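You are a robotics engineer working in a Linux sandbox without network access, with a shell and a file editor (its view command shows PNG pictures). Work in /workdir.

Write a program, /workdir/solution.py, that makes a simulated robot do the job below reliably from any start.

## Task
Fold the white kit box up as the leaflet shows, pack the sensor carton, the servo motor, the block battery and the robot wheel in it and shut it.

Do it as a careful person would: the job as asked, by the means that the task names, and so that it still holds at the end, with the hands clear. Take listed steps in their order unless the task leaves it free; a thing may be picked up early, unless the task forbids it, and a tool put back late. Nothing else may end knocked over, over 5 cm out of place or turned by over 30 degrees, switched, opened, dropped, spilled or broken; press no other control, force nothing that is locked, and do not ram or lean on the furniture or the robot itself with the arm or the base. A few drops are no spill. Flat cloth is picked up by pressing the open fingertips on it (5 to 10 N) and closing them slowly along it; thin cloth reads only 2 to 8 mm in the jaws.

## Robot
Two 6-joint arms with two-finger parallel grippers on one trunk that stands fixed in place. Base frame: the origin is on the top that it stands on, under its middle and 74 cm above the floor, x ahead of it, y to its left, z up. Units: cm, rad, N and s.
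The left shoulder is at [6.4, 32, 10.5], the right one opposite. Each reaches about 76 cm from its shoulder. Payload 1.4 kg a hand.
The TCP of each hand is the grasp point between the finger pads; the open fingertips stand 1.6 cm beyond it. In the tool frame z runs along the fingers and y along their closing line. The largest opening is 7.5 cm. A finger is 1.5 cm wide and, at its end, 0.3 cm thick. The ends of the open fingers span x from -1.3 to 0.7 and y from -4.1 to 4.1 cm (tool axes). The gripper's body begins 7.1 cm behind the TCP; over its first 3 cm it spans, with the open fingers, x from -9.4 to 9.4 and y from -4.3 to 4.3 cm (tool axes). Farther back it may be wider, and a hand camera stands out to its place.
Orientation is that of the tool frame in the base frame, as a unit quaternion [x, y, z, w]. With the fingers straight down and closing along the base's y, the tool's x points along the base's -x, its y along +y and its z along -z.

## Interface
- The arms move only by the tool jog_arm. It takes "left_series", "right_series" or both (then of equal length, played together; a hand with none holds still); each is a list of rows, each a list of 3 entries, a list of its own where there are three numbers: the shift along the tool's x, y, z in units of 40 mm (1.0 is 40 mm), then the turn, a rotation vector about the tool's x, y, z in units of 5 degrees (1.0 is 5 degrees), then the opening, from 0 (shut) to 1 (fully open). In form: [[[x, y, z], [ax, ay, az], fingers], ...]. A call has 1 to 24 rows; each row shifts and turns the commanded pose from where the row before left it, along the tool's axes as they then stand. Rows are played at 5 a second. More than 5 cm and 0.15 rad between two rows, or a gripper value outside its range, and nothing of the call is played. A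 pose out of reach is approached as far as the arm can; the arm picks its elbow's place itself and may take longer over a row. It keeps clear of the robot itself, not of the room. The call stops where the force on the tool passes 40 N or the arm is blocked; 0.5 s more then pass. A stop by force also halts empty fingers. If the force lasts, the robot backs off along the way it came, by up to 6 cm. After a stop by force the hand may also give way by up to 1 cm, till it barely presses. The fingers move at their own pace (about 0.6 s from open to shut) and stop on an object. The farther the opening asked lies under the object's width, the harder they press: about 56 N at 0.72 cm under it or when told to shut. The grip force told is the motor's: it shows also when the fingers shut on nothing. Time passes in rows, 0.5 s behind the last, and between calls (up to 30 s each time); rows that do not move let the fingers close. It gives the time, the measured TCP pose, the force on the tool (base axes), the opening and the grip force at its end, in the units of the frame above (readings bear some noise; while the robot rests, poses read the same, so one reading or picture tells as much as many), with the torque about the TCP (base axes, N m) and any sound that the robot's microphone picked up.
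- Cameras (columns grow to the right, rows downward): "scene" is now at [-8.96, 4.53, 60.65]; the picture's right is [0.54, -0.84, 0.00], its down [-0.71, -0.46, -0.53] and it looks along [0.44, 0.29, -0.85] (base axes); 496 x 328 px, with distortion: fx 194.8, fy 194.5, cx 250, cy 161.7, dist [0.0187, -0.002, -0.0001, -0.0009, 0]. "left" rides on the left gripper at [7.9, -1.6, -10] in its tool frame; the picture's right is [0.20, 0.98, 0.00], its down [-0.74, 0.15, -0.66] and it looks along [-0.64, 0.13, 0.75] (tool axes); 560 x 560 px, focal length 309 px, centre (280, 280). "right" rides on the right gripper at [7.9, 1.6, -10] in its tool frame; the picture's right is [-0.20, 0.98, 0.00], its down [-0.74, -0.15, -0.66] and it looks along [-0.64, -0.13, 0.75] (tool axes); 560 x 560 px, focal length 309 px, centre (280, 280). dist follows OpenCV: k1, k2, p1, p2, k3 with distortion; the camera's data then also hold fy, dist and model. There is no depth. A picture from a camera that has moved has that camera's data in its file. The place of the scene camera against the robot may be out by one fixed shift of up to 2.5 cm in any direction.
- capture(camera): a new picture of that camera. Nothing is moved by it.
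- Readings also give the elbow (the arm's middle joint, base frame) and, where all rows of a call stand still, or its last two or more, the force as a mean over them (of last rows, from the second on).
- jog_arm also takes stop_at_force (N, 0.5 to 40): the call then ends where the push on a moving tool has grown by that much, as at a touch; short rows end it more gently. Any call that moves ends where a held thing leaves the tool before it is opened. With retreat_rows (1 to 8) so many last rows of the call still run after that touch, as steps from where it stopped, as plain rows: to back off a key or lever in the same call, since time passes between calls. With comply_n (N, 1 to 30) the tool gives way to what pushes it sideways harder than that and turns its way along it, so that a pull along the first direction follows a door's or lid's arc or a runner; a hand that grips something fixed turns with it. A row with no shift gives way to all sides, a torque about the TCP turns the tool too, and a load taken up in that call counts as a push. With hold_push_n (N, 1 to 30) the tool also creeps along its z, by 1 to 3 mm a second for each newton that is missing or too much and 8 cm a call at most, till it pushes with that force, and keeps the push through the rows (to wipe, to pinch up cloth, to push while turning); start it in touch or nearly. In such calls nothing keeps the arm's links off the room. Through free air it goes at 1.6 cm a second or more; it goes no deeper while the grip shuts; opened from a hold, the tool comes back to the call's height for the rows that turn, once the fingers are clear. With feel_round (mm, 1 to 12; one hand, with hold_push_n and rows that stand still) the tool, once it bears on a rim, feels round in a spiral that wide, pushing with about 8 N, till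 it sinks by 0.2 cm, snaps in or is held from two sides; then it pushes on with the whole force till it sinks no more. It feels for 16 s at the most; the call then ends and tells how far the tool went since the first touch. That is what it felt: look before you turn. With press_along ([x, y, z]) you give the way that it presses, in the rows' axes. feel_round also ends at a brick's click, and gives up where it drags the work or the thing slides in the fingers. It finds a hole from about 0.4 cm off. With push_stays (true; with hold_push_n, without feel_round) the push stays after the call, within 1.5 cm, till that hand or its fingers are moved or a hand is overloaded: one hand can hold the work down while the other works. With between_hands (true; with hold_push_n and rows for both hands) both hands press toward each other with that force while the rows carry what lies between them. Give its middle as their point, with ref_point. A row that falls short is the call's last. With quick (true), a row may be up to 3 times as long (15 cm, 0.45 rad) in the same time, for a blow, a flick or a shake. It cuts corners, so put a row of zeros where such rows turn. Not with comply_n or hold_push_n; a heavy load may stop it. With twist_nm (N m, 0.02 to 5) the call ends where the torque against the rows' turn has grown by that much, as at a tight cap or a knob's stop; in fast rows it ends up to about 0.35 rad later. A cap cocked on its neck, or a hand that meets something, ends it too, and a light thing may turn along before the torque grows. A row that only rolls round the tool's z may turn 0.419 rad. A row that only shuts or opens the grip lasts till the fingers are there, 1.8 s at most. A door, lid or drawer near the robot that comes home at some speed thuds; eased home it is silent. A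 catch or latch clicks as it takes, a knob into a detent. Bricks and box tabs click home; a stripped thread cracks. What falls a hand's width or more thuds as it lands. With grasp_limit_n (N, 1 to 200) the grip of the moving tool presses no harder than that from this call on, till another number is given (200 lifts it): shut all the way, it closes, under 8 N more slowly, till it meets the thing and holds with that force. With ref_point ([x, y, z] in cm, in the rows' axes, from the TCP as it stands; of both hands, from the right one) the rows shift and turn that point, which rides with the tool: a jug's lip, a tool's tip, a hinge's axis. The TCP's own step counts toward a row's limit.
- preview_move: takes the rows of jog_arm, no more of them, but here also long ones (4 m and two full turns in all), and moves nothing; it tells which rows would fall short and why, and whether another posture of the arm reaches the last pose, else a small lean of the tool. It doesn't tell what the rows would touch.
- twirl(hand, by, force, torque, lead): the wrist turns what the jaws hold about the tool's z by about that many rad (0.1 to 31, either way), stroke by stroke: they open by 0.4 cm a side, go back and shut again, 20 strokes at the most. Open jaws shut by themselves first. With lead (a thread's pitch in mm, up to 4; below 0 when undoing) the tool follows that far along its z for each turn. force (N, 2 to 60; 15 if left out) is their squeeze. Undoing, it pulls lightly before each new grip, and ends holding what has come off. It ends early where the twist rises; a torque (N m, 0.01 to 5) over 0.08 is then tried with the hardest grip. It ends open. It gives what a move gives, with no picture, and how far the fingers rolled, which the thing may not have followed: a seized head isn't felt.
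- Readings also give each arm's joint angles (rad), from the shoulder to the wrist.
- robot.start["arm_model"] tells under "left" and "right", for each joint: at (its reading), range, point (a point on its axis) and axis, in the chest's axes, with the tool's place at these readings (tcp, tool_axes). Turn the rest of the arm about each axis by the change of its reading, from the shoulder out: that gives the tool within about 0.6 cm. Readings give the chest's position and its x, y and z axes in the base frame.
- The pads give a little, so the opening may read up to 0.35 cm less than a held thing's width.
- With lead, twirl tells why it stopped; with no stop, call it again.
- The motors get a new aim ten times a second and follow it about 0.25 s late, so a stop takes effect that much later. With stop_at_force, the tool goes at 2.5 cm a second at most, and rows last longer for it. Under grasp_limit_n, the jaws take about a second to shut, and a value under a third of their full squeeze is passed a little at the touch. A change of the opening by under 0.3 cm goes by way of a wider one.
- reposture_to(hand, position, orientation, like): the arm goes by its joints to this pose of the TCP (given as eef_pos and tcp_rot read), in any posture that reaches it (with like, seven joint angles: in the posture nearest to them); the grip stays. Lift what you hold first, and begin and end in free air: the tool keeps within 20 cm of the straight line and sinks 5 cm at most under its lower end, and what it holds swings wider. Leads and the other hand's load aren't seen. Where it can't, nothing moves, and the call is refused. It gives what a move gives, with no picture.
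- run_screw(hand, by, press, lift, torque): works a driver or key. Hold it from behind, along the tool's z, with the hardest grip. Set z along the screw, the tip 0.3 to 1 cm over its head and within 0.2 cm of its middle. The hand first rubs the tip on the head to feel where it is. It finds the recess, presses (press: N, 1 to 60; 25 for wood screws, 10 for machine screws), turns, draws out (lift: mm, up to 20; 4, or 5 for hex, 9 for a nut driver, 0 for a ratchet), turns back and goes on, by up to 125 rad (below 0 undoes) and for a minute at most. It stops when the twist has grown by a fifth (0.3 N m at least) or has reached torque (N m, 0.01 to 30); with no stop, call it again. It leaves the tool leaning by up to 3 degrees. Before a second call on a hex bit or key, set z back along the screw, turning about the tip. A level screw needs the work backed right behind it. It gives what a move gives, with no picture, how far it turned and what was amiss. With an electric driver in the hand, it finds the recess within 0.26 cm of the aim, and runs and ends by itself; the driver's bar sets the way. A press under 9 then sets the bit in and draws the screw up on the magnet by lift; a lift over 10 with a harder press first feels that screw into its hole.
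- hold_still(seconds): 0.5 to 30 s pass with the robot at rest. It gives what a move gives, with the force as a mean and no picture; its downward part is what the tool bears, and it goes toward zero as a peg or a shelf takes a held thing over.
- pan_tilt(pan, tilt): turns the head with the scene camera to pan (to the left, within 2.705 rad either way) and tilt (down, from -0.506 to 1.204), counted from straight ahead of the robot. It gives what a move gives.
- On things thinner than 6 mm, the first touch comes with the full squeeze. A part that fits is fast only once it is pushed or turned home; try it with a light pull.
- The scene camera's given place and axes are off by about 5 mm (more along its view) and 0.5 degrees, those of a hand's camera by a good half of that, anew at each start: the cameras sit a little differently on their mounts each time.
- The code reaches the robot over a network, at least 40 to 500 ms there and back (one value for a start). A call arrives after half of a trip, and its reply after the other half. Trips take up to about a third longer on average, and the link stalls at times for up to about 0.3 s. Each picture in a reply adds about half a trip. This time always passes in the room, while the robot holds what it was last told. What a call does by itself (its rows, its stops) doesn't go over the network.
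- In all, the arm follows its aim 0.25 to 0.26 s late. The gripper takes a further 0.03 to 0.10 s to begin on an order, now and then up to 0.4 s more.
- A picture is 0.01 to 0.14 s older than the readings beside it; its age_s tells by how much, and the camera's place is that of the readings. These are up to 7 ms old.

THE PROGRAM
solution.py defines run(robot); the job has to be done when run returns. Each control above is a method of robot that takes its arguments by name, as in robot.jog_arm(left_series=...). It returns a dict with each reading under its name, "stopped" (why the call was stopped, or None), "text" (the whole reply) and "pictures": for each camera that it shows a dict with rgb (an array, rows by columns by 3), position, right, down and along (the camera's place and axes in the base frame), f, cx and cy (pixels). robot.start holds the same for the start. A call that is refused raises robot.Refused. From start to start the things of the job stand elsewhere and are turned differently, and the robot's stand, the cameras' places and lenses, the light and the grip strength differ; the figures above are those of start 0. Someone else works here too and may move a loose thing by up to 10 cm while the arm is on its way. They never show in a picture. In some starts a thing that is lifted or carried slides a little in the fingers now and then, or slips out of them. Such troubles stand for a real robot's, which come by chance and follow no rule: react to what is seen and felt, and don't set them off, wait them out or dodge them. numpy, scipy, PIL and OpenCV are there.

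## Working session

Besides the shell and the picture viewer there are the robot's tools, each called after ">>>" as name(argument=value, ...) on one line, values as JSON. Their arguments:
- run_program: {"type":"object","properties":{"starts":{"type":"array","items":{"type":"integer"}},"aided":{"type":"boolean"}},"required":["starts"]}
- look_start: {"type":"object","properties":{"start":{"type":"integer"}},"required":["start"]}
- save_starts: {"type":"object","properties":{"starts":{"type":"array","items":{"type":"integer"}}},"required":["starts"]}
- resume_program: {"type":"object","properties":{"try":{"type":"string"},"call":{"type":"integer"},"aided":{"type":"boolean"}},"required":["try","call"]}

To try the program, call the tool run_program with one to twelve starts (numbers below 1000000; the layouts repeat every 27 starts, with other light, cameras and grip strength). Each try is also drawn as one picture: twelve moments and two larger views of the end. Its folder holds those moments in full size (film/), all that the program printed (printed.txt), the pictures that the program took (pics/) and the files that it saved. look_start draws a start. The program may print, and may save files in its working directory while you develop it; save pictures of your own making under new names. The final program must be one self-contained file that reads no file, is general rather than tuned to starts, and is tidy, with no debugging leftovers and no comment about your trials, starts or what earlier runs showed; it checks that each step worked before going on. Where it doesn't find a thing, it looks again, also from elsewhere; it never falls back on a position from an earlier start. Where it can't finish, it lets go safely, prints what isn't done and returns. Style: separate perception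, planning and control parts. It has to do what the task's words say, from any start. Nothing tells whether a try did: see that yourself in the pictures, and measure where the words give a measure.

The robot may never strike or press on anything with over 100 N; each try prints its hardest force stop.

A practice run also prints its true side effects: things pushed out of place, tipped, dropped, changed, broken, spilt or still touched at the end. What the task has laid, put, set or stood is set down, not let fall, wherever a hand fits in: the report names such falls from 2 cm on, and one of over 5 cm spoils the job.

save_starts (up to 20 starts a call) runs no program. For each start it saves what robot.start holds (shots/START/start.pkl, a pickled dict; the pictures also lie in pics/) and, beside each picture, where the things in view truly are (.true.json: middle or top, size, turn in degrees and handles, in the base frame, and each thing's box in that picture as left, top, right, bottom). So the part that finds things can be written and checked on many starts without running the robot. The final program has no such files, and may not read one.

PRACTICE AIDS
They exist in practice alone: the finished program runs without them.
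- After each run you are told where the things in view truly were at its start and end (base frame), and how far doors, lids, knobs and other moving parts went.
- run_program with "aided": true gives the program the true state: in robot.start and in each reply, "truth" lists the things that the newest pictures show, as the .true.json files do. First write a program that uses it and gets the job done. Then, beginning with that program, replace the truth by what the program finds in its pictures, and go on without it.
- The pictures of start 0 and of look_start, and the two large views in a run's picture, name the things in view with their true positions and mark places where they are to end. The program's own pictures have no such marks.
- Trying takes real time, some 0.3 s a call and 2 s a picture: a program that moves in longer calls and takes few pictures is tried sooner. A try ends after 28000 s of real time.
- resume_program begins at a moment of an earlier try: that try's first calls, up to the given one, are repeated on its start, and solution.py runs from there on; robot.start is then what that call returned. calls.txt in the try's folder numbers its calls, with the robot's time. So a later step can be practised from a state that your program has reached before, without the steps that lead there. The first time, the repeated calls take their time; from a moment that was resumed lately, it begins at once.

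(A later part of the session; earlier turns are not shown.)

```bash
cd /workdir; grep -h BLOCKED runs/039*/out.txt | cut -c1-60 | sort | uniq -c; grep -v '^  look' runs/039_start6/out.txt | grep -A5 -m1 "back ear', -1) t391" | cut -c1-150; python3 - <<'EOF'
import sys; sys.path.insert(0,'tools')
from ed import *
p='src/c_shapes.py'
s=open(p).read().replace("def due(angles, name):","def due(angles, name, tries):").replace("kind.due(angles, name):","kind.due(angles, name, tries[name] if names is stages[0][0] else 0):").replace("def agenda(angles, stages, first):","def agenda(angles, stages, first, tries):"); open(p,'w').write(s)
sub(p,"FIRST_PRESS, PRESS, PUSH, SPAN = 17, 23, 5, 6.9\n","FIRST_PRESS, PUSH, SPAN = 18, 5, 6.9\n    EFFORTS = (25, 18), (27, 20), (26, 14), (28, 24)  # the press and the squeeze, try after try\n    press = EFFORTS[0][0]\n")
s=open(p).read().replace("self.PRESS","self.press"); open(p,'w').write(s)
sub(p,"""        return angles[name] + (angles['wall top'] + angles['front wall'] if name == 'inner wall' else 0) < 12""","""        return sum(angles[hinge] for hinge in FRONT_PARTS) < 9 if name == 'inner wall' else angles[name] < 11""")
sub(p,"46 if name in WALLS else 55","43 if name in WALLS else 53")
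sub(p,"+ braced, gripping[:1],\n                gripping[1:] + [stop(","+ braced, gripping[:1], gripping[1:],\n                gripping[-1:] + [stop(")
sub(p,"return angles[name] < (65 if name in WALLS else 90 if name == 'flap' else 86)","return angles[name] < (70 if name in WALLS else (96 if name == 'flap' else 90) - 2 * max(tries - 2, 0))")
sub(p,"(142, 84, ('bottom',))","(151, 86, ('bottom',))")
sub(p,"scoop = np.interp(angles[name], (12, 45), (38, 15))","scoop = np.interp(angles[name], (12, 45), (28, 15))")
sub(p,"for out in (10, 22, 36) for across","for out in (8, 18, 28) for across")
sub(p,"    place[2] = max(place[2], 0.15)\n","    place[2] = max(place[2], np.clip(0.36 * (R @ [*rim, 0] + t)[2], 0.25, 0.6))\n")
sub(p,"        return abs(angles[name] - 90) > 7","        return abs(angles[name] - 90) > (13 if tries else 5)")
p='src/e_job.py'
sub(p,"""        hand, (down, touch, lift, leave) = self.begin(task)
        self.follow(hand, down)
        self.follow(hand, touch, 10)
        self.note('touch', hand)
        self.follow(hand, lift, 20)
""","""        task.press, squeeze = task.EFFORTS[self.lifts[task.name] % len(task.EFFORTS)]
        self.lifts[task.name] += 1
        hand, (down, touch, firm, lift, leave) = self.begin(task)
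        self.follow(hand, down)
        self.follow(hand, touch, 10)
        self.follow(hand, firm)
        self.note('touch', hand)
        self.follow(hand, lift, squeeze)
""")
sub(p,"self.holding, self.carrying, self.parts = {}, {}, {}","self.holding, self.carrying, self.parts, self.lifts = {}, {}, {}, collections.Counter()")
sub(p,"kind.due(self.angles, name) for kind","kind.due(self.angles, name, tries[name]) for kind")
sub(p,"agenda(self.angles, stages, name), 4)","agenda(self.angles, stages, name, tries), 4)")
sub(p,"""            tries[name] += 1
            if tries[name] > 4 + 2 * len(kinds):""","""            tries[name if tasks else 'moves'] += 1
            if max(tries.values()) > 6 + 2 * len(kinds):""")
sub(p,"seconds=14)","seconds=15)")
p='src/d_control.py'
cut(p,"            trouble = None\n","    def wait(","""            for hand, path in part.items():
                self.aim[hand], self.opening[hand] = path[-1]
            short = [hand for hand in part if any(key.startswith(hand) and 'out of reach' in key for key in self.reading)]
            for hand in HANDS if self.reading['stopped'] else short:
                self.aim[hand] = self.goal[hand] = self.joints(hand)
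            if self.reading['stopped'] or short:
                raise Blocked(self.reading['stopped'] or f'the {short[0]} hand does not reach there')

""")
EOF
python3 - <<'EOF'
import sys; sys.path.insert(0,'/workdir/tools')
from lib import *
log,st=load('039_start33'); i=[i for i,l in enumerate(log) if l[2].get('stopped')][0]; print(log[i][2]['text'][:700])
EOF
```

```text
      1 BLOCKED no free way for the left arm t396  box [24.5, -0.8, 
      1 BLOCKED right hand out of reach, approached as far as the ar
      2 BLOCKED stopped in row 2 (left hand): the force on the tool 
      6 BLOCKED stopped in row 3 (left hand): the force on the tool 
== EarFold ('back ear', -1) t391 
BLOCKED no free way for the left arm t396  box [24.5, -0.8, 0.2] -102.0 t0
== EarFold ('back ear', -1) t414 
ready   t430 [2.2 l 0 [ 5. 15.]] hold [2. 0.] lean 30  box [24.6, -0.7, 0.2] -102.0 t0
bent    t435 [-1.8 -7.5  1.1] F[-1. -2.  0.] w0.00 S-=65 be-=172
left    t441 [ -9.4 -12.1  15.2] F[ 0. -1.  2.] w0.00 S-=67 be-=89
time: 117.0
left_eef_pos: [21.8, 0.93, 3.41]
left_tcp_rot: [0.936, 0.051, 0.032, 0.348]
left_ft_force: [-1.4, 1.4, -0.4]
left_wrist_torque: [-0.1, -0.02, -0.02]
left_gripper_width: 0.0
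left_gripper_force: 0.1
left_joint angles: [1.089, -0.23, 0.0, 2.66, 0.024, 1.353, -1.866]
left_elbow: [3.97, 33.61, 36.31]
right_eef_pos: [25.56, -12.77, 2.17]
right_tcp_rot: [-0.093, 0.961, 0.192, -0.176]
right_ft_force: [-0.6, -0.4, -0.2]
right_wrist_torque: [0.0, 0.11, -0.02]
right_gripper_width: 0.0
right_gripper_force: 43.7
right_joint angles: [0.403, 0.398, 0.0, 1.927, 1.058, 1.098, 0.152]
right_elbow: [17.42, -25.25, 34.98]
left joints allow a turn about the tool's z of: [0.175, -4.189]
chest position:
```

```bash
cd /workdir; sed -i "s/'back wall':20}/'back wall':0}/; s/box=(26,2,190)/box=(25.6,-11.7,101)/" exp/f1.py; cp exp/f1.py /tmp/f1.py; sed -i "s/^SIM=.*/SIM=dict(box=(25.6,-11.7,101),angles={'right side':16,'left side':16})/" /tmp/f1.py; timeout 200 python3 mim/go.py /tmp/f1.py "arg=[0,3]" 2>&1 | grep -v '^steer' | cut -c1-130 | tail -14; ./mk.sh exp/f1.py
```

```text
left    t239 [ 0.6 11.5 14.5] F[-0.  0.  2.] w-0.12 BW=0 S+=80
== Square ('side', -1) t239 
ready   t246 [1.3 r S- 1 0] 
gripped t248 [-0.9 -7.9  2.3] F[-0. -0. -2.] w0.14 S+=76 S-=90 box [0.2 0.3 0.1] [0. 0. 0.]
left    t251 [ -2.8 -10.7  10.1] F[ 0. -1.  4.] w-0.12 S-=80
== Square ('side', 1) t251 
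ready   t260 [1.3 l S+ -1 0] 
gripped t262 [1.5 7.7 3.1] F[-0.  0. -0.] w0.09 S+=85 S-=75 box [ 0.5 -0.5  0.7] [ 3.  1. -0.]
left    t265 [-4.8  9.6 12.7] F[-1. -0.  2.] w-0.12 S+=80
== Square ('side', -1) t265 
ready   t273 [1.3 r S- 1 0] 
gripped t274 [-0.8 -8.2  2.3] F[-0. -0. -2.] w0.14 S+=76 S-=90 box [0.2 0.  0.1] [ 0.  0. -1.]
left    t277 [-6.4 -6.2 15.7] F[-0.  0. -1.] w-0.12 S-=80
STOP Failed("the ('side', 1) does not stay folded") [('main', 2101), ('fold_stage', 1904)]
```

```bash
cd /workdir; timeout 200 python3 mim/go.py /tmp/f1.py "arg=[0]" 2>&1 | cut -c1-150 | head -22
```

```text
--- {} [0]
== Overbend ('side', 1) t3 S+=16 S-=16
ready   t12 [2.6 l 0 28 0] hold [2. 0.] lean 30 
steer 8/18 0.9 [ 0.4  0.  -0. ] t17 [-0.9  9.2  3.4] F[ 0. -6. -2.] w-0.12 S+=77
bent    t32 [-0.7  6.1  2.5] F[  0.  -8. -14.] w-0.12 S+=134 fe+=-4 be+=-3
held    t33 [-0.7  6.1  2.4] F[  0.  -8. -14.] w-0.12 
left    t37 [-3.3  9.2 13.6] F[-0. -0.  1.] w-0.12 S+=80 fe+=-0 be+=-0
== Overbend ('side', -1) t37 
ready   t49 [2.5 r 135 28 0] hold [4. 0.] lean 30 
steer 8/18 0.9 [ 0.  -0.   0.1] t54 [ 0.3 -9.4  3.3] F[ 0.  7. -2.] w-0.12 S-=79
bent    t69 [ 0.3 -6.4  2.4] F[ -0.  11. -15.] w-0.12 S-=135 fe-=-4 be-=-3
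held    t70 [ 0.3 -6.4  2.4] F[ -0.  11. -15.] w-0.12 
left    t74 [  2.2 -11.3  10.2] F[-1. -2.  3.] w-0.12 S-=80 fe-=-0 be-=-0
end     t84 
```

```bash
cd /workdir; python3 - <<'EOF'
import sys; sys.path.insert(0,'tools')
from ed import *
p='src/c_shapes.py'
sub(p,"self.end, rest, self.hold_on = (151, 86, ('bottom',)) if name in WALLS else (172, 102, ('lid',))","self.end, rest, self.hold_on, self.dwell = (143, 85, ('bottom',), 22) if name in WALLS else (172, 102, ('lid',), 12)")
sub(p,"    slack = 0.0\n","    slack, dwell = 0.0, 0\n")
sub(p,"    hold_on = ('bottom',)\n    options = [(abs(v) / 10","    hold_on, dwell = ('bottom',), 6\n    options = [(abs(v) / 10")
p='src/e_job.py'
sub(p,"force=share * stops[-1].force)])","force=9 * unit(stops[-1].force))] * 2)")
sub(p,"def bend(self, task, seconds=0):","def bend(self, task):")
sub(p,"""        if seconds:
            self.arms.wait(seconds)""","""        if task.dwell:
            self.arms.wait(task.dwell)""")
sub(p,"functools.partial(self.bend, seconds=15)","self.bend"); sub(p,"functools.partial(self.bend, seconds=5)","self.bend")
sub(p,"self.follow(hand, grip * 3, 40)\n","self.follow(hand, grip * 3, 40)\n        self.arms.wait(4)\n")
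EOF
timeout 200 python3 mim/go.py /tmp/f1.py "arg=[0]" 2>&1 | cut -c1-150 | head -7;  ./mk.sh exp/f1.py
```

```text
--- {} [0]
== Overbend ('side', 1) t3 S+=16 S-=16
ready   t12 [2.6 l 0 28 0] hold [0. 0.] lean 30 
steer 8/17 0.9 [ 0.3  0.  -0. ] t17 [-0.9  9.2  3.4] F[ 0. -6. -2.] w-0.12 S+=77
bent    t22 [-0.8  6.1  2.7] F[  1.  -7. -11.] w-0.12 S+=134 fe+=-2 be+=-2
held    t23 [-0.8  6.1  2.6] F[  1.  -7. -11.] w-0.12 
left    t27 [-3.3  9.2 13.6] F[-0. -0.  1.] w-0.12 S+=79 fe+=-0 be+=-0
```

>>> run_program(starts=[6,5,23,22,12], aided=true)

```text
start 6: the program ran to its end; ended at 525 s after 244 calls; force stops 0; side effects: none; picture: runs/040_start6/film.png
truly, at the start (base frame, cm): white kit box middle [25.6, -11.7, 0.2], turned 101.0 degrees; sensor carton middle [29.9, 18.9, 1.3], turned -109.0 degrees; white kit box inside top [25.5, -11.7, 0.3], turned 101.0 degrees; servo motor middle [21.8, 22.3, 1.4], turned -118.0 degrees; block battery middle [25.2, 30.4, 1.3], turned -107.0 degrees; robot wheel middle [33.1, 27.1, 1.3], turned -113.0 degrees; white kit box left front ear middle [36.8, -20.2, 0.2], turned to -0.0 degrees (shut 90.0, open 0.0); kit tray middle [27.5, 24.6, 0.6], turned -113.0 degrees; white kit box left side middle [27.7, -22.0, 0.2], turned to -0.0 degrees (shut 90.0, open 0.0); white kit box front wall middle [34.5, -9.9, 0.2], turned to -0.0 degrees (shut 90.0, open 0.0); white kit box wall top middle [37.1, -9.4, 0.2], turned to -0.0 degrees (shut 90.0, open 0.0); white kit box inner wall middle [39.7, -8.9, 0.2], turned to 0.0 degrees (shut 90.0, open 0.0); white kit box left back ear middle [18.9, -23.8, 0.2], turned to 0.0 degrees (shut 90.0, open 0.0); white kit box back wall middle [16.8, -13.5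, 0.2], turned to -0.0 degrees (shut 90.0, open 0.0); white kit box right front ear middle [32.6, 0.4, 0.2], turned to -0.0 degrees (shut 90.0, open 0.0); white kit box left lid wing middle [10.1, -24.5, 0.2], turned to 0.0 degrees (shut 90.0, open 0.0)
truly, at the end (base frame, cm): white kit box middle [28.9, -5.9, 0.2], turned 59.0 degrees; sensor carton middle [29.9, 18.9, 1.3], turned -109.0 degrees; white kit box inside top [28.8, -5.8, 0.3], turned 59.0 degrees; servo motor middle [21.8, 22.3, 1.4], turned -118.0 degrees; block battery middle [25.2, 30.4, 1.3], turned -107.0 degrees; robot wheel middle [33.1, 27.1, 1.3], turned -113.0 degrees; white kit box inner wall middle [37.2, -10.8, 5.6], turned to 65.7 degrees (shut 90.0, open 0.0); white kit box right back ear middle [26.5, 2.5, 2.9], turned to 88.8 degrees (shut 90.0, open 0.0); white kit box left front ear middle [31.6, -13.9, 2.8], turned to 88.0 degrees (shut 90.0, open 0.0); white kit box right side middle [33.3, 1.4, 2.5], turned to 81.6 degrees (shut 90.0, open 0.0); white kit box left back ear middle [20.4, -7.5, 2.8], turned to 88.4 degrees (shut 90.0, open 0.0); white kit box right front ear middle [37.3, -4.4, 2.9], turned to 88.2 degrees (shut 90.0, open 0.0); white kit box wall top middle [38.0, -11.3, 3.3], turned to 15.9 degrees (shut 90.0, open 0.0); white kit box left side middle [24.6, -13.1, 2.5], turned to 83.8 degrees (shut 90.0, open 0.0); white kit box back wall middle [21.2, -1.2, 0.2], turned to -0.2 degrees (shut 90.0, open 0.0); white kit box front wall middle [36.2, -10.3, 1.6], turned to 37.8 degrees (shut 90.0, open 0.0)
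truly, parts that move: white kit box left front ear turns from 90 (shut) to 0 (open) degrees: -0 at the start, -11.7 to 172 on the way, 88 at the end; white kit box left side turns from 90 (shut) to 0 (open) degrees: -0 at the start, -0 to 140.1 on the way, 83.8 at the end; white kit box front wall turns from 90 (shut) to 0 (open) degrees: -0 at the start, -0.2 to 90 on the way, 37.8 at the end; white kit box wall top turns from 90 (shut) to 0 (open) degrees: -0 at the start, -0 to 35.1 on the way, 15.9 at the end; white kit box inner wall turns from 90 (shut) to 0 (open) degrees: 0 at the start, -0.1 to 122.1 on the way, 65.7 at the end; white kit box left back ear turns from 90 (shut) to 0 (open) degrees: 0 at the start, -11.7 to 172 on the way, 88.4 at the end; white kit box back wall turns from 90 (shut) to 0 (open) degrees: -0 at the start, -0.4 to 0.7 on the way, -0.2 at the end; white kit box right front ear turns from 90 (shut) to 0 (open) degrees: -0 at the start, -4.3 to 172 on the way, 88.2 at the end

start 5: the program ran to its end; ended at 610 s after 274 calls; force stops 0; side effects: none; picture: runs/040_start5/film.png
truly, at the start (base frame, cm): white kit box middle [24.1, -11.9, 0.2], turned 81.0 degrees; sensor carton middle [30.7, 17.1, 1.3], turned -19.0 degrees; white kit box inside top [23.9, -11.8, 0.3], turned 81.0 degrees; servo motor middle [27.2, 9.1, 1.4], turned -28.0 degrees; block battery middle [19.1, 12.5, 1.3], turned -17.0 degrees; robot wheel middle [22.5, 20.4, 1.3], turned -23.0 degrees; white kit box left front ear middle [31.6, -23.7, 0.2], turned to -0.0 degrees (shut 90.0, open 0.0); white kit box inner wall middle [38.3, -14.1, 0.2], turned to -0.0 degrees (shut 90.0, open 0.0); white kit box wall top middle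 [35.6, -13.7, 0.2], turned to -0.0 degrees (shut 90.0, open 0.0); white kit box front wall middle [33.0, -13.3, 0.2], turned to -0.0 degrees (shut 90.0, open 0.0); white kit box left side middle [22.4, -22.2, 0.2], turned to -0.0 degrees (shut 90.0, open 0.0); kit tray middle [24.9, 14.8, 0.6], turned -23.0 degrees; white kit box right front ear middle [34.8, -2.9, 0.2], turned to -0.0 degrees (shut 90.0, open 0.0); white kit box left back ear middle [13.6, -20.8, 0.2], turned to 0.0 degrees (shut 90.0, open 0.0); white kit box back wall middle [15.2, -10.5, 0.2], turned to -0.0 degrees (shut 90.0, open 0.0); white kit box right side middle [25.7, -1.5, 0.2], turned to -0.0 degrees (shut 90.0, open 0.0)
truly, at the end (base frame, cm): white kit box middle [29.0, -16.4, 0.2], turned 59.0 degrees; sensor carton middle [30.7, 17.1, 1.3], turned -19.0 degrees; white kit box inside top [28.9, -16.4, 0.3], turned 59.0 degrees; servo motor middle [27.2, 9.1, 1.4], turned -28.0 degrees; block battery middle [19.1, 12.5, 1.3], turned -17.0 degrees; robot wheel middle [22.5, 20.4, 1.3], turned -23.0 degrees; white kit box right back ear middle [26.5, -8.2, 2.8], turned to 89.0 degrees (shut 90.0, open 0.0); white kit box left back ear middle [20.6, -18.1, 2.7], turned to 89.1 degrees (shut 90.0, open 0.0); white kit box back wall middle [21.2, -11.8, 0.2], turned to 0.0 degrees (shut 90.0, open 0.0); white kit box right side middle [33.3, -9.2, 2.5], turned to 83.8 degrees (shut 90.0, open 0.0); white kit box inner wall middle [36.4, -20.8, 6.2], turned to 55.7 degrees (shut 90.0, open 0.0); white kit box left front ear middle [31.7, -24.4, 2.8], turned to 88.6 degrees (shut 90.0, open 0.0); white kit box left side middle [24.7, -23.6, 2.5], turned to 84.4 degrees (shut 90.0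, open 0.0); white kit box wall top middle [37.5, -21.5, 4.0], turned to 21.2 degrees (shut 90.0, open 0.0); white kit box right front ear middle [37.3, -15.0, 2.8], turned to 88.6 degrees (shut 90.0, open 0.0); white kit box front wall middle [36.1, -20.6, 1.9], turned to 49.0 degrees (shut 90.0, open 0.0)
truly, parts that move: white kit box left front ear turns from 90 (shut) to 0 (open) degrees: -0 at the start, -13.5 to 172 on the way, 88.6 at the end; white kit box inner wall turns from 90 (shut) to 0 (open) degrees: -0 at the start, -0 to 107.6 on the way, 55.7 at the end; white kit box wall top turns from 90 (shut) to 0 (open) degrees: -0 at the start, -0 to 45.1 on the way, 21.2 at the end; white kit box front wall turns from 90 (shut) to 0 (open) degrees: -0 at the start, -0.2 to 90.7 on the way, 49 at the end; white kit box left side turns from 90 (shut) to 0 (open) degrees: -0 at the start, -0 to 140.9 on the way, 84.4 at the end; white kit box right front ear turns from 90 (shut) to 0 (open) degrees: -0 at the start, -11.7 to 172 on the way, 88.6 at the end; white kit box left back ear turns from 90 (shut) to 0 (open) degrees: 0 at the start, -13.4 to 172 on the way, 89.1 at the end; white kit box back wall turns from 90 (shut) to 0 (open) degrees: -0 at the start, -0.6 to 1.4 on the way, 0 at the end

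start 23: the program ran to its end; ended at 689 s after 289 calls; force stops 0; side effects: kit box is still touched; picture: runs/040_start23/film.png
truly, at the start (base frame, cm): white kit box middle [23.5, -15.9, 0.2], turned 100.0 degrees; sensor carton middle [23.0, 11.5, 1.3], turned -153.0 degrees; white kit box inside top [23.3, -15.9, 0.3], turned 100.0 degrees; servo motor middle [19.6, 19.5, 1.4], turned -162.0 degrees; block battery middle [27.7, 23.0, 1.3], turned -151.0 degrees; robot wheel middle [31.0, 15.1, 1.3], turned -157.0 degrees; white kit box left front ear middle [34.3, -24.7, 0.2], turned to -0.0 degrees (shut 90.0, open 0.0); white kit box left side middle [25.2, -26.3, 0.2], turned to -0.0 degrees (shut 90.0, open 0.0); white kit box inner wall middle [37.6, -13.5, 0.2], turned to 0.0 degrees (shut 90.0, open 0.0); white kit box wall top middle [35.0, -14.0, 0.2], turned to -0.0 degrees (shut 90.0, open 0.0); white kit box front wall middle [32.4, -14.4, 0.2], turned to -0.0 degrees (shut 90.0, open 0.0); kit tray middle [25.3, 17.2, 0.6], turned -157.0 degrees; white kit box left back ear middle [16.4, -27.8, 0.2], turned to 0.0 degrees (shut 90.0, open 0.0); white kit box right front ear middle [30.8, -4.0, 0.2], turned to -0.0 degrees (shut 90.0, open 0.0); white kit box back wall middle [14.6, -17.4, 0.2], turned to -0.0 degrees (shut 90.0, open 0.0); white kit box right side middle [21.7, -5.5, 0.2], turned to -0.0 degrees (shut 90.0, open 0.0)
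truly, at the end (base frame, cm): white kit box middle [30.2, -3.8, 0.1], turned 120.0 degrees; sensor carton middle [23.0, 11.5, 1.3], turned -153.0 degrees; white kit box inside top [30.0, -3.9, 0.3], turned 120.0 degrees; servo motor middle [19.6, 19.5, 1.4], turned -162.0 degrees; block battery middle [27.7, 23.0, 1.3], turned -151.0 degrees; robot wheel middle [31.0, 15.1, 1.3], turned -157.0 degrees; white kit box back wall middle [22.3, -8.3, 0.1], turned to 0.2 degrees (shut 90.0, open 0.0); white kit box left back ear middle [27.5, -11.9, 2.7], turned to 90.0 degrees (shut 90.0, open 0.0); white kit box right back ear middle [21.8, -1.9, 2.7], turned to 89.1 degrees (shut 90.0, open 0.0); white kit box left side middle [34.3, -11.0, 2.5], turned to 85.6 degrees (shut 90.0, open 0.0); white kit box right side middle [26.0, 3.5, 2.5], turned to 84.3 degrees (shut 90.0, open 0.0); white kit box inner wall middle [38.2, 0.8, 6.8], turned to 13.2 degrees (shut 90.0, open 0.0); white kit box left front ear middle [38.4, -5.3, 2.7], turned to 88.7 degrees (shut 90.0, open 0.0); white kit box right front ear middle [33.0, 4.1, 2.8], turned to 88.9 degrees (shut 90.0, open 0.0); white kit box wall top middle [38.6, 1.0, 4.2], turned to 36.7 degrees (shut 90.0, open 0.0); white kit box lid middle [14.9, -12.5, 0.2], turned to -0.1 degrees (shut 90.0, open 0.0)
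truly, parts that move: white kit box left front ear turns from 90 (shut) to 0 (open) degrees: -0 at the start, -18.6 to 172 on the way, 88.7 at the end; white kit box left side turns from 90 (shut) to 0 (open) degrees: -0 at the start, -0 to 142.7 on the way, 85.6 at the end; white kit box inner wall turns from 90 (shut) to 0 (open) degrees: 0 at the start, 0 to 31.1 on the way, 13.2 at the end; white kit box wall top turns from 90 (shut) to 0 (open) degrees: -0 at the start, -0 to 67.2 on the way, 36.7 at the end; white kit box front wall turns from 90 (shut) to 0 (open) degrees: -0 at the start, -0.2 to 91 on the way, 83.5 at the end; white kit box left back ear turns from 90 (shut) to 0 (open) degrees: 0 at the start, -18.6 to 172 on the way, 90 at the end; white kit box right front ear turns from 90 (shut) to 0 (open) degrees: -0 at the start, -13 to 172 on the way, 88.9 at the end; white kit box back wall turns from 90 (shut) to 0 (open) degrees: -0 at the start, -0.2 to 0.2 on the way, 0.2 at the end

start 22: the program ran to its end; ended at 330 s after 156 calls; force stops 0; side effects: none; picture: runs/040_start22/film.png
truly, at the start (base frame, cm): white kit box middle [23.5, -18.4, 0.2], turned 90.0 degrees; sensor carton middle [18.6, 12.7, 1.3], turned 94.0 degrees; white kit box inside top [23.3, -18.4, 0.3], turned 90.0 degrees; servo motor middle [27.4, 12.8, 1.4], turned 85.0 degrees; block battery middle [27.4, 4.0, 1.3], turned 96.0 degrees; robot wheel middle [18.8, 3.9, 1.3], turned 90.0 degrees; white kit box left front ear middle [32.7, -28.9, 0.2], turned to -0.0 degrees (shut 90.0, open 0.0); white kit box inner wall middle [37.8, -18.4, 0.2], turned to 0.0 degrees (shut 90.0, open 0.0); white kit box wall top middle [35.2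, -18.4, 0.2], turned to -0.0 degrees (shut 90.0, open 0.0); white kit box front wall middle [32.5, -18.4, 0.2], turned to -0.0 degrees (shut 90.0, open 0.0); white kit box left side middle [23.5, -28.9, 0.2], turned to -0.0 degrees (shut 90.0, open 0.0); white kit box right front ear middle [32.7, -7.9, 0.2], turned to -0.0 degrees (shut 90.0, open 0.0); white kit box left back ear middle [14.5, -28.9, 0.2], turned to 0.0 degrees (shut 90.0, open 0.0); kit tray middle [23.0, 8.4, 0.6], turned 90.0 degrees; white kit box right side middle [23.5, -7.9, 0.2], turned to -0.0 degrees (shut 90.0, open 0.0); white kit box back wall middle [14.4, -18.4, 0.2], turned to -0.0 degrees (shut 90.0, open 0.0)
truly, at the end (base frame, cm): white kit box middle [23.8, -20.0, 0.2], turned 89.0 degrees; white kit box inside top [23.6, -20.0, 0.3], turned 89.0 degrees; robot wheel middle [18.8, 3.9, 1.3], turned 90.0 degrees; white kit box back wall middle [14.8, -19.8, 0.2], turned to 0.0 degrees (shut 90.0, open 0.0); white kit box right side middle [24.0, -11.6, 2.5], turned to 82.7 degrees (shut 90.0, open 0.0); white kit box right back ear middle [15.0, -11.3, 2.5], turned to -0.7 degrees (shut 90.0, open 0.0); white kit box left side middle [23.6, -30.4, 0.8], turned to 16.0 degrees (shut 90.0, open 0.0); white kit box left back ear middle [14.6, -30.2, 0.8], turned to 0.1 degrees (shut 90.0, open 0.0); white kit box lid middle [6.3, -19.6, 0.2], turned to -0.0 degrees (shut 90.0, open 0.0); white kit box front wall middle [32.8, -20.2, 0.2], turned to 0.1 degrees (shut 90.0, open 0.0); white kit box right front ear middle [33.2, -11.7, 2.5], turned to -0.7 degrees (shut 90.0, open 0.0); white kit box wall top middle [35.5, -20.3, 0.2], turned to -0.0 degrees (shut 90.0, open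 0.0); white kit box right lid wing middle [6.2, -10.2, 0.2], turned to 0.0 degrees (shut 90.0, open 0.0); white kit box left lid wing middle [5.8, -29.1, 0.2], turned to 0.0 degrees (shut 90.0, open 0.0); white kit box left front ear middle [32.8, -30.6, 0.8], turned to 0.1 degrees (shut 90.0, open 0.0); white kit box inner wall middle [38.1, -20.3, 0.2], turned to -0.0 degrees (shut 90.0, open 0.0)
truly, parts that move: white kit box left front ear turns from 90 (shut) to 0 (open) degrees: -0 at the start, -0 to 0.1 on the way, 0.1 at the end; white kit box inner wall turns from 90 (shut) to 0 (open) degrees: 0 at the start, 0 to 0 on the way, -0 at the end; white kit box wall top turns from 90 (shut) to 0 (open) degrees: -0 at the start, -0 to -0 on the way, -0 at the end; white kit box front wall turns from 90 (shut) to 0 (open) degrees: -0 at the start, -0 to 0.1 on the way, 0.1 at the end; white kit box left side turns from 90 (shut) to 0 (open) degrees: -0 at the start, -0 to 41.4 on the way, 16 at the end; white kit box right front ear turns from 90 (shut) to 0 (open) degrees: -0 at the start, -10.5 to -0 on the way, -0.7 at the end; white kit box left back ear turns from 90 (shut) to 0 (open) degrees: 0 at the start, 0 to 0.1 on the way, 0.1 at the end; white kit box right side turns from 90 (shut) to 0 (open) degrees: -0 at the start, -0 to 139.5 on the way, 82.7 at the end

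start 12: the program ran to its end; ended at 884 s after 389 calls; force stops 0; side effects: none; picture: runs/040_start12/film.png
truly, at the start (base frame, cm): white kit box middle [25.2, -14.5, 0.2], turned 77.0 degrees; sensor carton middle [27.2, 21.4, 1.3], turned 3.0 degrees; white kit box inside top [25.0, -14.5, 0.3], turned 77.0 degrees; servo motor middle [27.0, 12.6, 1.4], turned -6.0 degrees; block battery middle [18.2, 12.7, 1.3], turned 5.0 degrees; robot wheel middle [18.4, 21.3, 1.3], turned -1.0 degrees; white kit box left front ear middle [31.8, -26.8, 0.2], turned to -0.0 degrees (shut 90.0, open 0.0); white kit box inner wall middle [39.2, -17.7, 0.2], turned to -0.0 degrees (shut 90.0, open 0.0); white kit box wall top middle [36.6, -17.1, 0.2], turned to -0.0 degrees (shut 90.0, open 0.0); white kit box front wall middle [34.0, -16.5, 0.2], turned to -0.0 degrees (shut 90.0, open 0.0); white kit box left side middle [22.8, -24.7, 0.2], turned to -0.0 degrees (shut 90.0, open 0.0); kit tray middle [22.7, 17.0, 0.6], turned -1.0 degrees; white kit box right front ear middle [36.5, -6.3, 0.2], turned to -0.0 degrees (shut 90.0, open 0.0); white kit box left back ear middle [14.1, -22.7, 0.2], turned to 0.0 degrees (shut 90.0, open 0.0); white kit box right side middle [27.5, -4.3, 0.2], turned to -0.0 degrees (shut 90.0, open 0.0); white kit box back wall middle [16.4, -12.5, 0.2], turned to -0.0 degrees (shut 90.0, open 0.0)
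truly, at the end (base frame, cm): white kit box middle [29.3, -19.1, 0.2], turned 48.0 degrees; sensor carton middle [27.2, 21.4, 1.3], turned 3.0 degrees; white kit box inside top [29.2, -19.0, 0.3], turned 48.0 degrees; servo motor middle [27.0, 12.6, 1.4], turned -6.0 degrees; block battery middle [18.2, 12.7, 1.3], turned 5.0 degrees; robot wheel middle [18.4, 21.3, 1.3], turned -1.0 degrees; white kit box inner wall middle [34.8, -24.1, 5.4], turned to 72.6 degrees (shut 90.0, open 0.0); white kit box wall top middle [36.4, -25.5, 4.2], turned to 33.4 degrees (shut 90.0, open 0.0); white kit box left front ear middle [30.4, -27.5, 2.8], turned to 88.2 degrees (shut 90.0, open 0.0); white kit box front wall middle [35.3, -24.5, 2.0], turned to 52.2 degrees (shut 90.0, open 0.0); white kit box left side middle [23.7, -25.3, 2.5], turned to 84.7 degrees (shut 90.0, open 0.0); white kit box right front ear middle [37.8, -19.3, 2.8], turned to 87.9 degrees (shut 90.0, open 0.0); white kit box left back ear middle [20.7, -19.1, 2.7], turned to 88.6 degrees (shut 90.0, open 0.0); white kit box right side middle [35.0, -12.8, 2.5], turned to 83.1 degrees (shut 90.0, open 0.0); white kit box right back ear middle [28.5, -10.5, 2.8], turned to 88.7 degrees (shut 90.0, open 0.0); white kit box back wall middle [22.6, -13.0, 0.2], turned to 0.0 degrees (shut 90.0, open 0.0)
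truly, parts that move: white kit box left front ear turns from 90 (shut) to 0 (open) degrees: -0 at the start, -14.6 to 172 on the way, 88.2 at the end; white kit box inner wall turns from 90 (shut) to 0 (open) degrees: -0 at the start, -0.1 to 122.3 on the way, 72.6 at the end; white kit box wall top turns from 90 (shut) to 0 (open) degrees: -0 at the start, -0 to 60.6 on the way, 33.4 at the end; white kit box front wall turns from 90 (shut) to 0 (open) degrees: -0 at the start, -0.1 to 90.8 on the way, 52.2 at the end; white kit box left side turns from 90 (shut) to 0 (open) degrees: -0 at the start, -0 to 141.5 on the way, 84.7 at the end; white kit box right front ear turns from 90 (shut) to 0 (open) degrees: -0 at the start, -9.3 to 172 on the way, 87.9 at the end; white kit box left back ear turns from 90 (shut) to 0 (open) degrees: 0 at the start, -14.5 to 172 on the way, 88.6 at the end; white kit box right side turns from 90 (shut) to 0 (open) degrees: -0 at the start, -0 to 139 on the way, 83.1 at the end
```

```bash
cd /workdir; for d in runs/040*; do echo $d $(grep STOP $d/out.txt | cut -c1-160); done; for s in 6 5 12; do echo -- $s; grep -v '^  look' runs/040_start$s/out.txt | grep -A14 -m1 "== FrontRoll" | sed 's/ box \[.*//' | cut -c1-135 ; done; echo; grep -v '^  look' runs/040_start23/out.txt | tail -5| cut -c1-135
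```

```text
runs/040_start12 STOP Failed('the front wall does not stay folded') [('main', 2102), ('fold_stage', 1905)]
runs/040_start22 STOP Failed("the ('side', -1) does not stay folded") [('main', 2102), ('fold_stage', 1905)]
runs/040_start23 STOP Failed('there is no place on the table where the hands reach it') [('main', 2102), ('fold_stage', 1910), ('attempt', 1890), ('make_room', 1773)]
runs/040_start5 STOP Failed('there is no place on the table where the hands reach it') [('main', 2102), ('fold_stage', 1910), ('attempt', 1890), ('make_room', 1773)]
runs/040_start6 STOP Failed('there is no place on the table where the hands reach it') [('main', 2102), ('fold_stage', 1910), ('attempt', 1890), ('make_room', 1773)]
-- 6
== FrontRoll front wall t489 
ready   t510 [1.3 r 1 0 20 -30] hold [-4.  0.] lean 15 
BLOCKED stopped in row 10 (right hand): the held thing left the tool; the commanded pose t518 FW=90 WT=35 IW=122 S+=87 S-=87
== move front wall t525 FW=38 WT=16 IW=66 S+=82 S-=84
goal None 0.0 59 t525 
STOP Failed('there is no place on the table where the hands reach it') [('main', 2102), ('fold_stage', 1910), ('attempt', 1890), ('make
-- 5
== FrontRoll front wall t568 
ready   t589 [1.0 r 1 0 20 -40] hold [-4.  0.] lean 15 
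BLOCKED stopped in row 11 (right hand): the held thing left the tool; the commanded pose t598 FW=89 WT=45 S+=86 S-=86 IW=108
== move front wall t610 FW=49 WT=21 S+=84 S-=84 IW=56
goal None 0.0 59 t610 
STOP Failed('there is no place on the table where the hands reach it') [('main', 2102), ('fold_stage', 1910), ('attempt', 1890), ('make
-- 12
== FrontRoll front wall t547 
ready   t569 [1.3 r 1 0 20 -30] hold [-4.  0.] lean 15 
bent    t578 [ 5.7 -0.1  2.3] F[ 0.  1. -4.] w2.24 FW=89 WT=57 S+=87 fe+=90 S-=87 IW=100
shut    t580 [ 6.3 -0.   2.3] F[-0.  0. -0.] w0.83 FW=90 WT=61 IW=119
left    t592 [10.2 -6.  15.2] F[-0. -1.  2.] w0.02 FW=52 WT=34 S+=83 fe+=88 S-=85 IW=70
== move front wall t592 
goal [ 28.   -18.   320.02] 3.9 28 t592 
ready   t617 [1.3 r S+ 1 0] 
gripped t618 [-1.2  8.1  2.4] F[ 0. -0.  1.] w0.59 
slid    t625 [-5.6  2.2 14. ] F[ 1. -0.  4.] w0.00 
== FrontRoll front wall t625 
ready   t643 [1.3 r 1 2 20 -15] hold [-4.  0.] lean 30 
bent    t649 [5.9 1.8 1.8] F[-0. -0. -0.] w2.08 FW=89 WT=50 S+=87 fe+=90 S-=87 IW=111
shut    t650 [6.4 1.8 1.8] F[-1. -0.  3.] w0.83 WT=58 IW=122
left    t662 [10.  -4.1 10.7] F[ 0. -1.  4.] w0.00 FW=52 WT=34 S+=83 fe+=88 S-=85 IW=71

shut    t682 [ 8.  -1.2  5.4] F[-2. -4. -9.] w0.02 FW=70 WT=52 S+=84 fe+=89 IW=14 fe-=89
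left    t688 [ 9.3  3.7 14.9] F[-1.  2.  1.] w0.00 WT=37
== move front wall t688 
goal None 0.0 59 t688 
STOP Failed('there is no place on the table where the hands reach it') [('main', 2102), ('fold_stage', 1910), ('attempt', 1890), ('make
```

```bash
cd /workdir; for s in 6 5 23 22 12; do grep '^lifted' runs/040_start$s/out.txt | sed 's/ box \[.*//; s/.*\] w/w/; s/ \[.*\] g/ g/' | tr '\n' '|'; echo; done;  grep -h -A9 "== roll" runs/038_start{6,60}/printed.txt | cut -c1-120 | grep -v look
```

```text
w5.68 g0 S+=15|w5.44 g10 S-=39|w5.32 g8 WT=14 IW=29|w5.16 g8 WT=11 IW=37|
w5.67 g0 |w5.12 g0 S+=8|w6.05 g11 S+=39|w5.80 g9 S-=42|w5.14 g6 WT=10 IW=38|
w5.18 g0 S+=13|w5.26 g0 S-=14|w4.90 g0 IW=5|w4.84 g0 |w5.22 g7 WT=14 IW=31|
w5.52 g8 S+=39|w5.14 g0 |w5.13 g0 |w5.15 g0 |w5.46 g0 S-=9|w5.66 g10 S-=41|
w5.17 g0 |w5.11 g0 S+=5|w5.72 g9 S+=41|w5.22 g0 S-=13|w5.16 g5 WT=15 IW=29|
== roll 
ready   t573 [2.0 l -1 -2 28 0] hold [-4.  0.] lean 30  box [27.0, -5.8, 0.1] 168.0 t0
step    t575 [13.8 -2.   3.5] F[-2.  1.  1.] w0.00 FW=11 WT=8 IW=41
step    t577 [12.3 -2.1  5.2] F[-3.  1. -0.] w2.14 FW=30 WT=12 IW=48
step    t578 [10.2 -1.9  6.1] F[-3.  1. -3.] w4.31 FW=60 WT=10 IW=43
step    t580 [ 7.1 -1.9  6.3] F[-1.  1. -2.] w4.31 FW=86 WT=8 IW=40
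step    t582 [ 5.5 -2.   5.2] F[-3. -0. -8.] w3.54 FW=91 WT=16 IW=56 fe+=97 fe-=98
step    t584 [ 5.2 -2.   2.3] F[ 1.  1. -7.] w3.51 IW=117 fe+=90 fe-=90
step    t585 [ 5.6 -2.   2.1] F[ 1.  0. -4.] w2.25 FW=90 WT=33 S+=86 box [27.1, -5.8, 0.1] 168.0 t0
bent    t585 [ 5.6 -2.   2.1] F[ 1.  0. -4.] w2.25 
--
== roll 
ready   t544 [1.8 l -1 -2 28 0] hold [-4.  0.] lean 30  box [26.0, -6.6, 0.1] 169.0 t0
step    t545 [14.5 -1.6  3.7] F[-3.  1.  0.] w0.01 FW=10 WT=10 IW=36
step    t547 [12.6 -1.6  5.8] F[-3.  1. -0.] w2.18 FW=31 WT=14 IW=42
step    t549 [10.4 -1.1  6.6] F[-2.  0. -2.] w4.37 FW=64 WT=8 IW=32
step    t551 [ 7.4 -1.2  6.6] F[-2. -0. -2.] w4.37 FW=86
step    t553 [ 6.  -1.8  5.8] F[-3. -1. -6.] w3.85 FW=91 WT=14 IW=42 fe+=98 fe-=99
step    t555 [ 5.2 -1.8  3.8] F[ -2.   0. -11.] w3.79 WT=31 IW=66 fe+=103 fe-=105
step    t557 [ 5.8 -2.   2.7] F[-0.  0. -6.] w2.23 FW=90 WT=28 IW=119 S+=85 fe+=90 S-=86 fe-=90
bent    t557 [ 5.8 -2.   2.7] F[-0.  0. -6.] w2.23 
```

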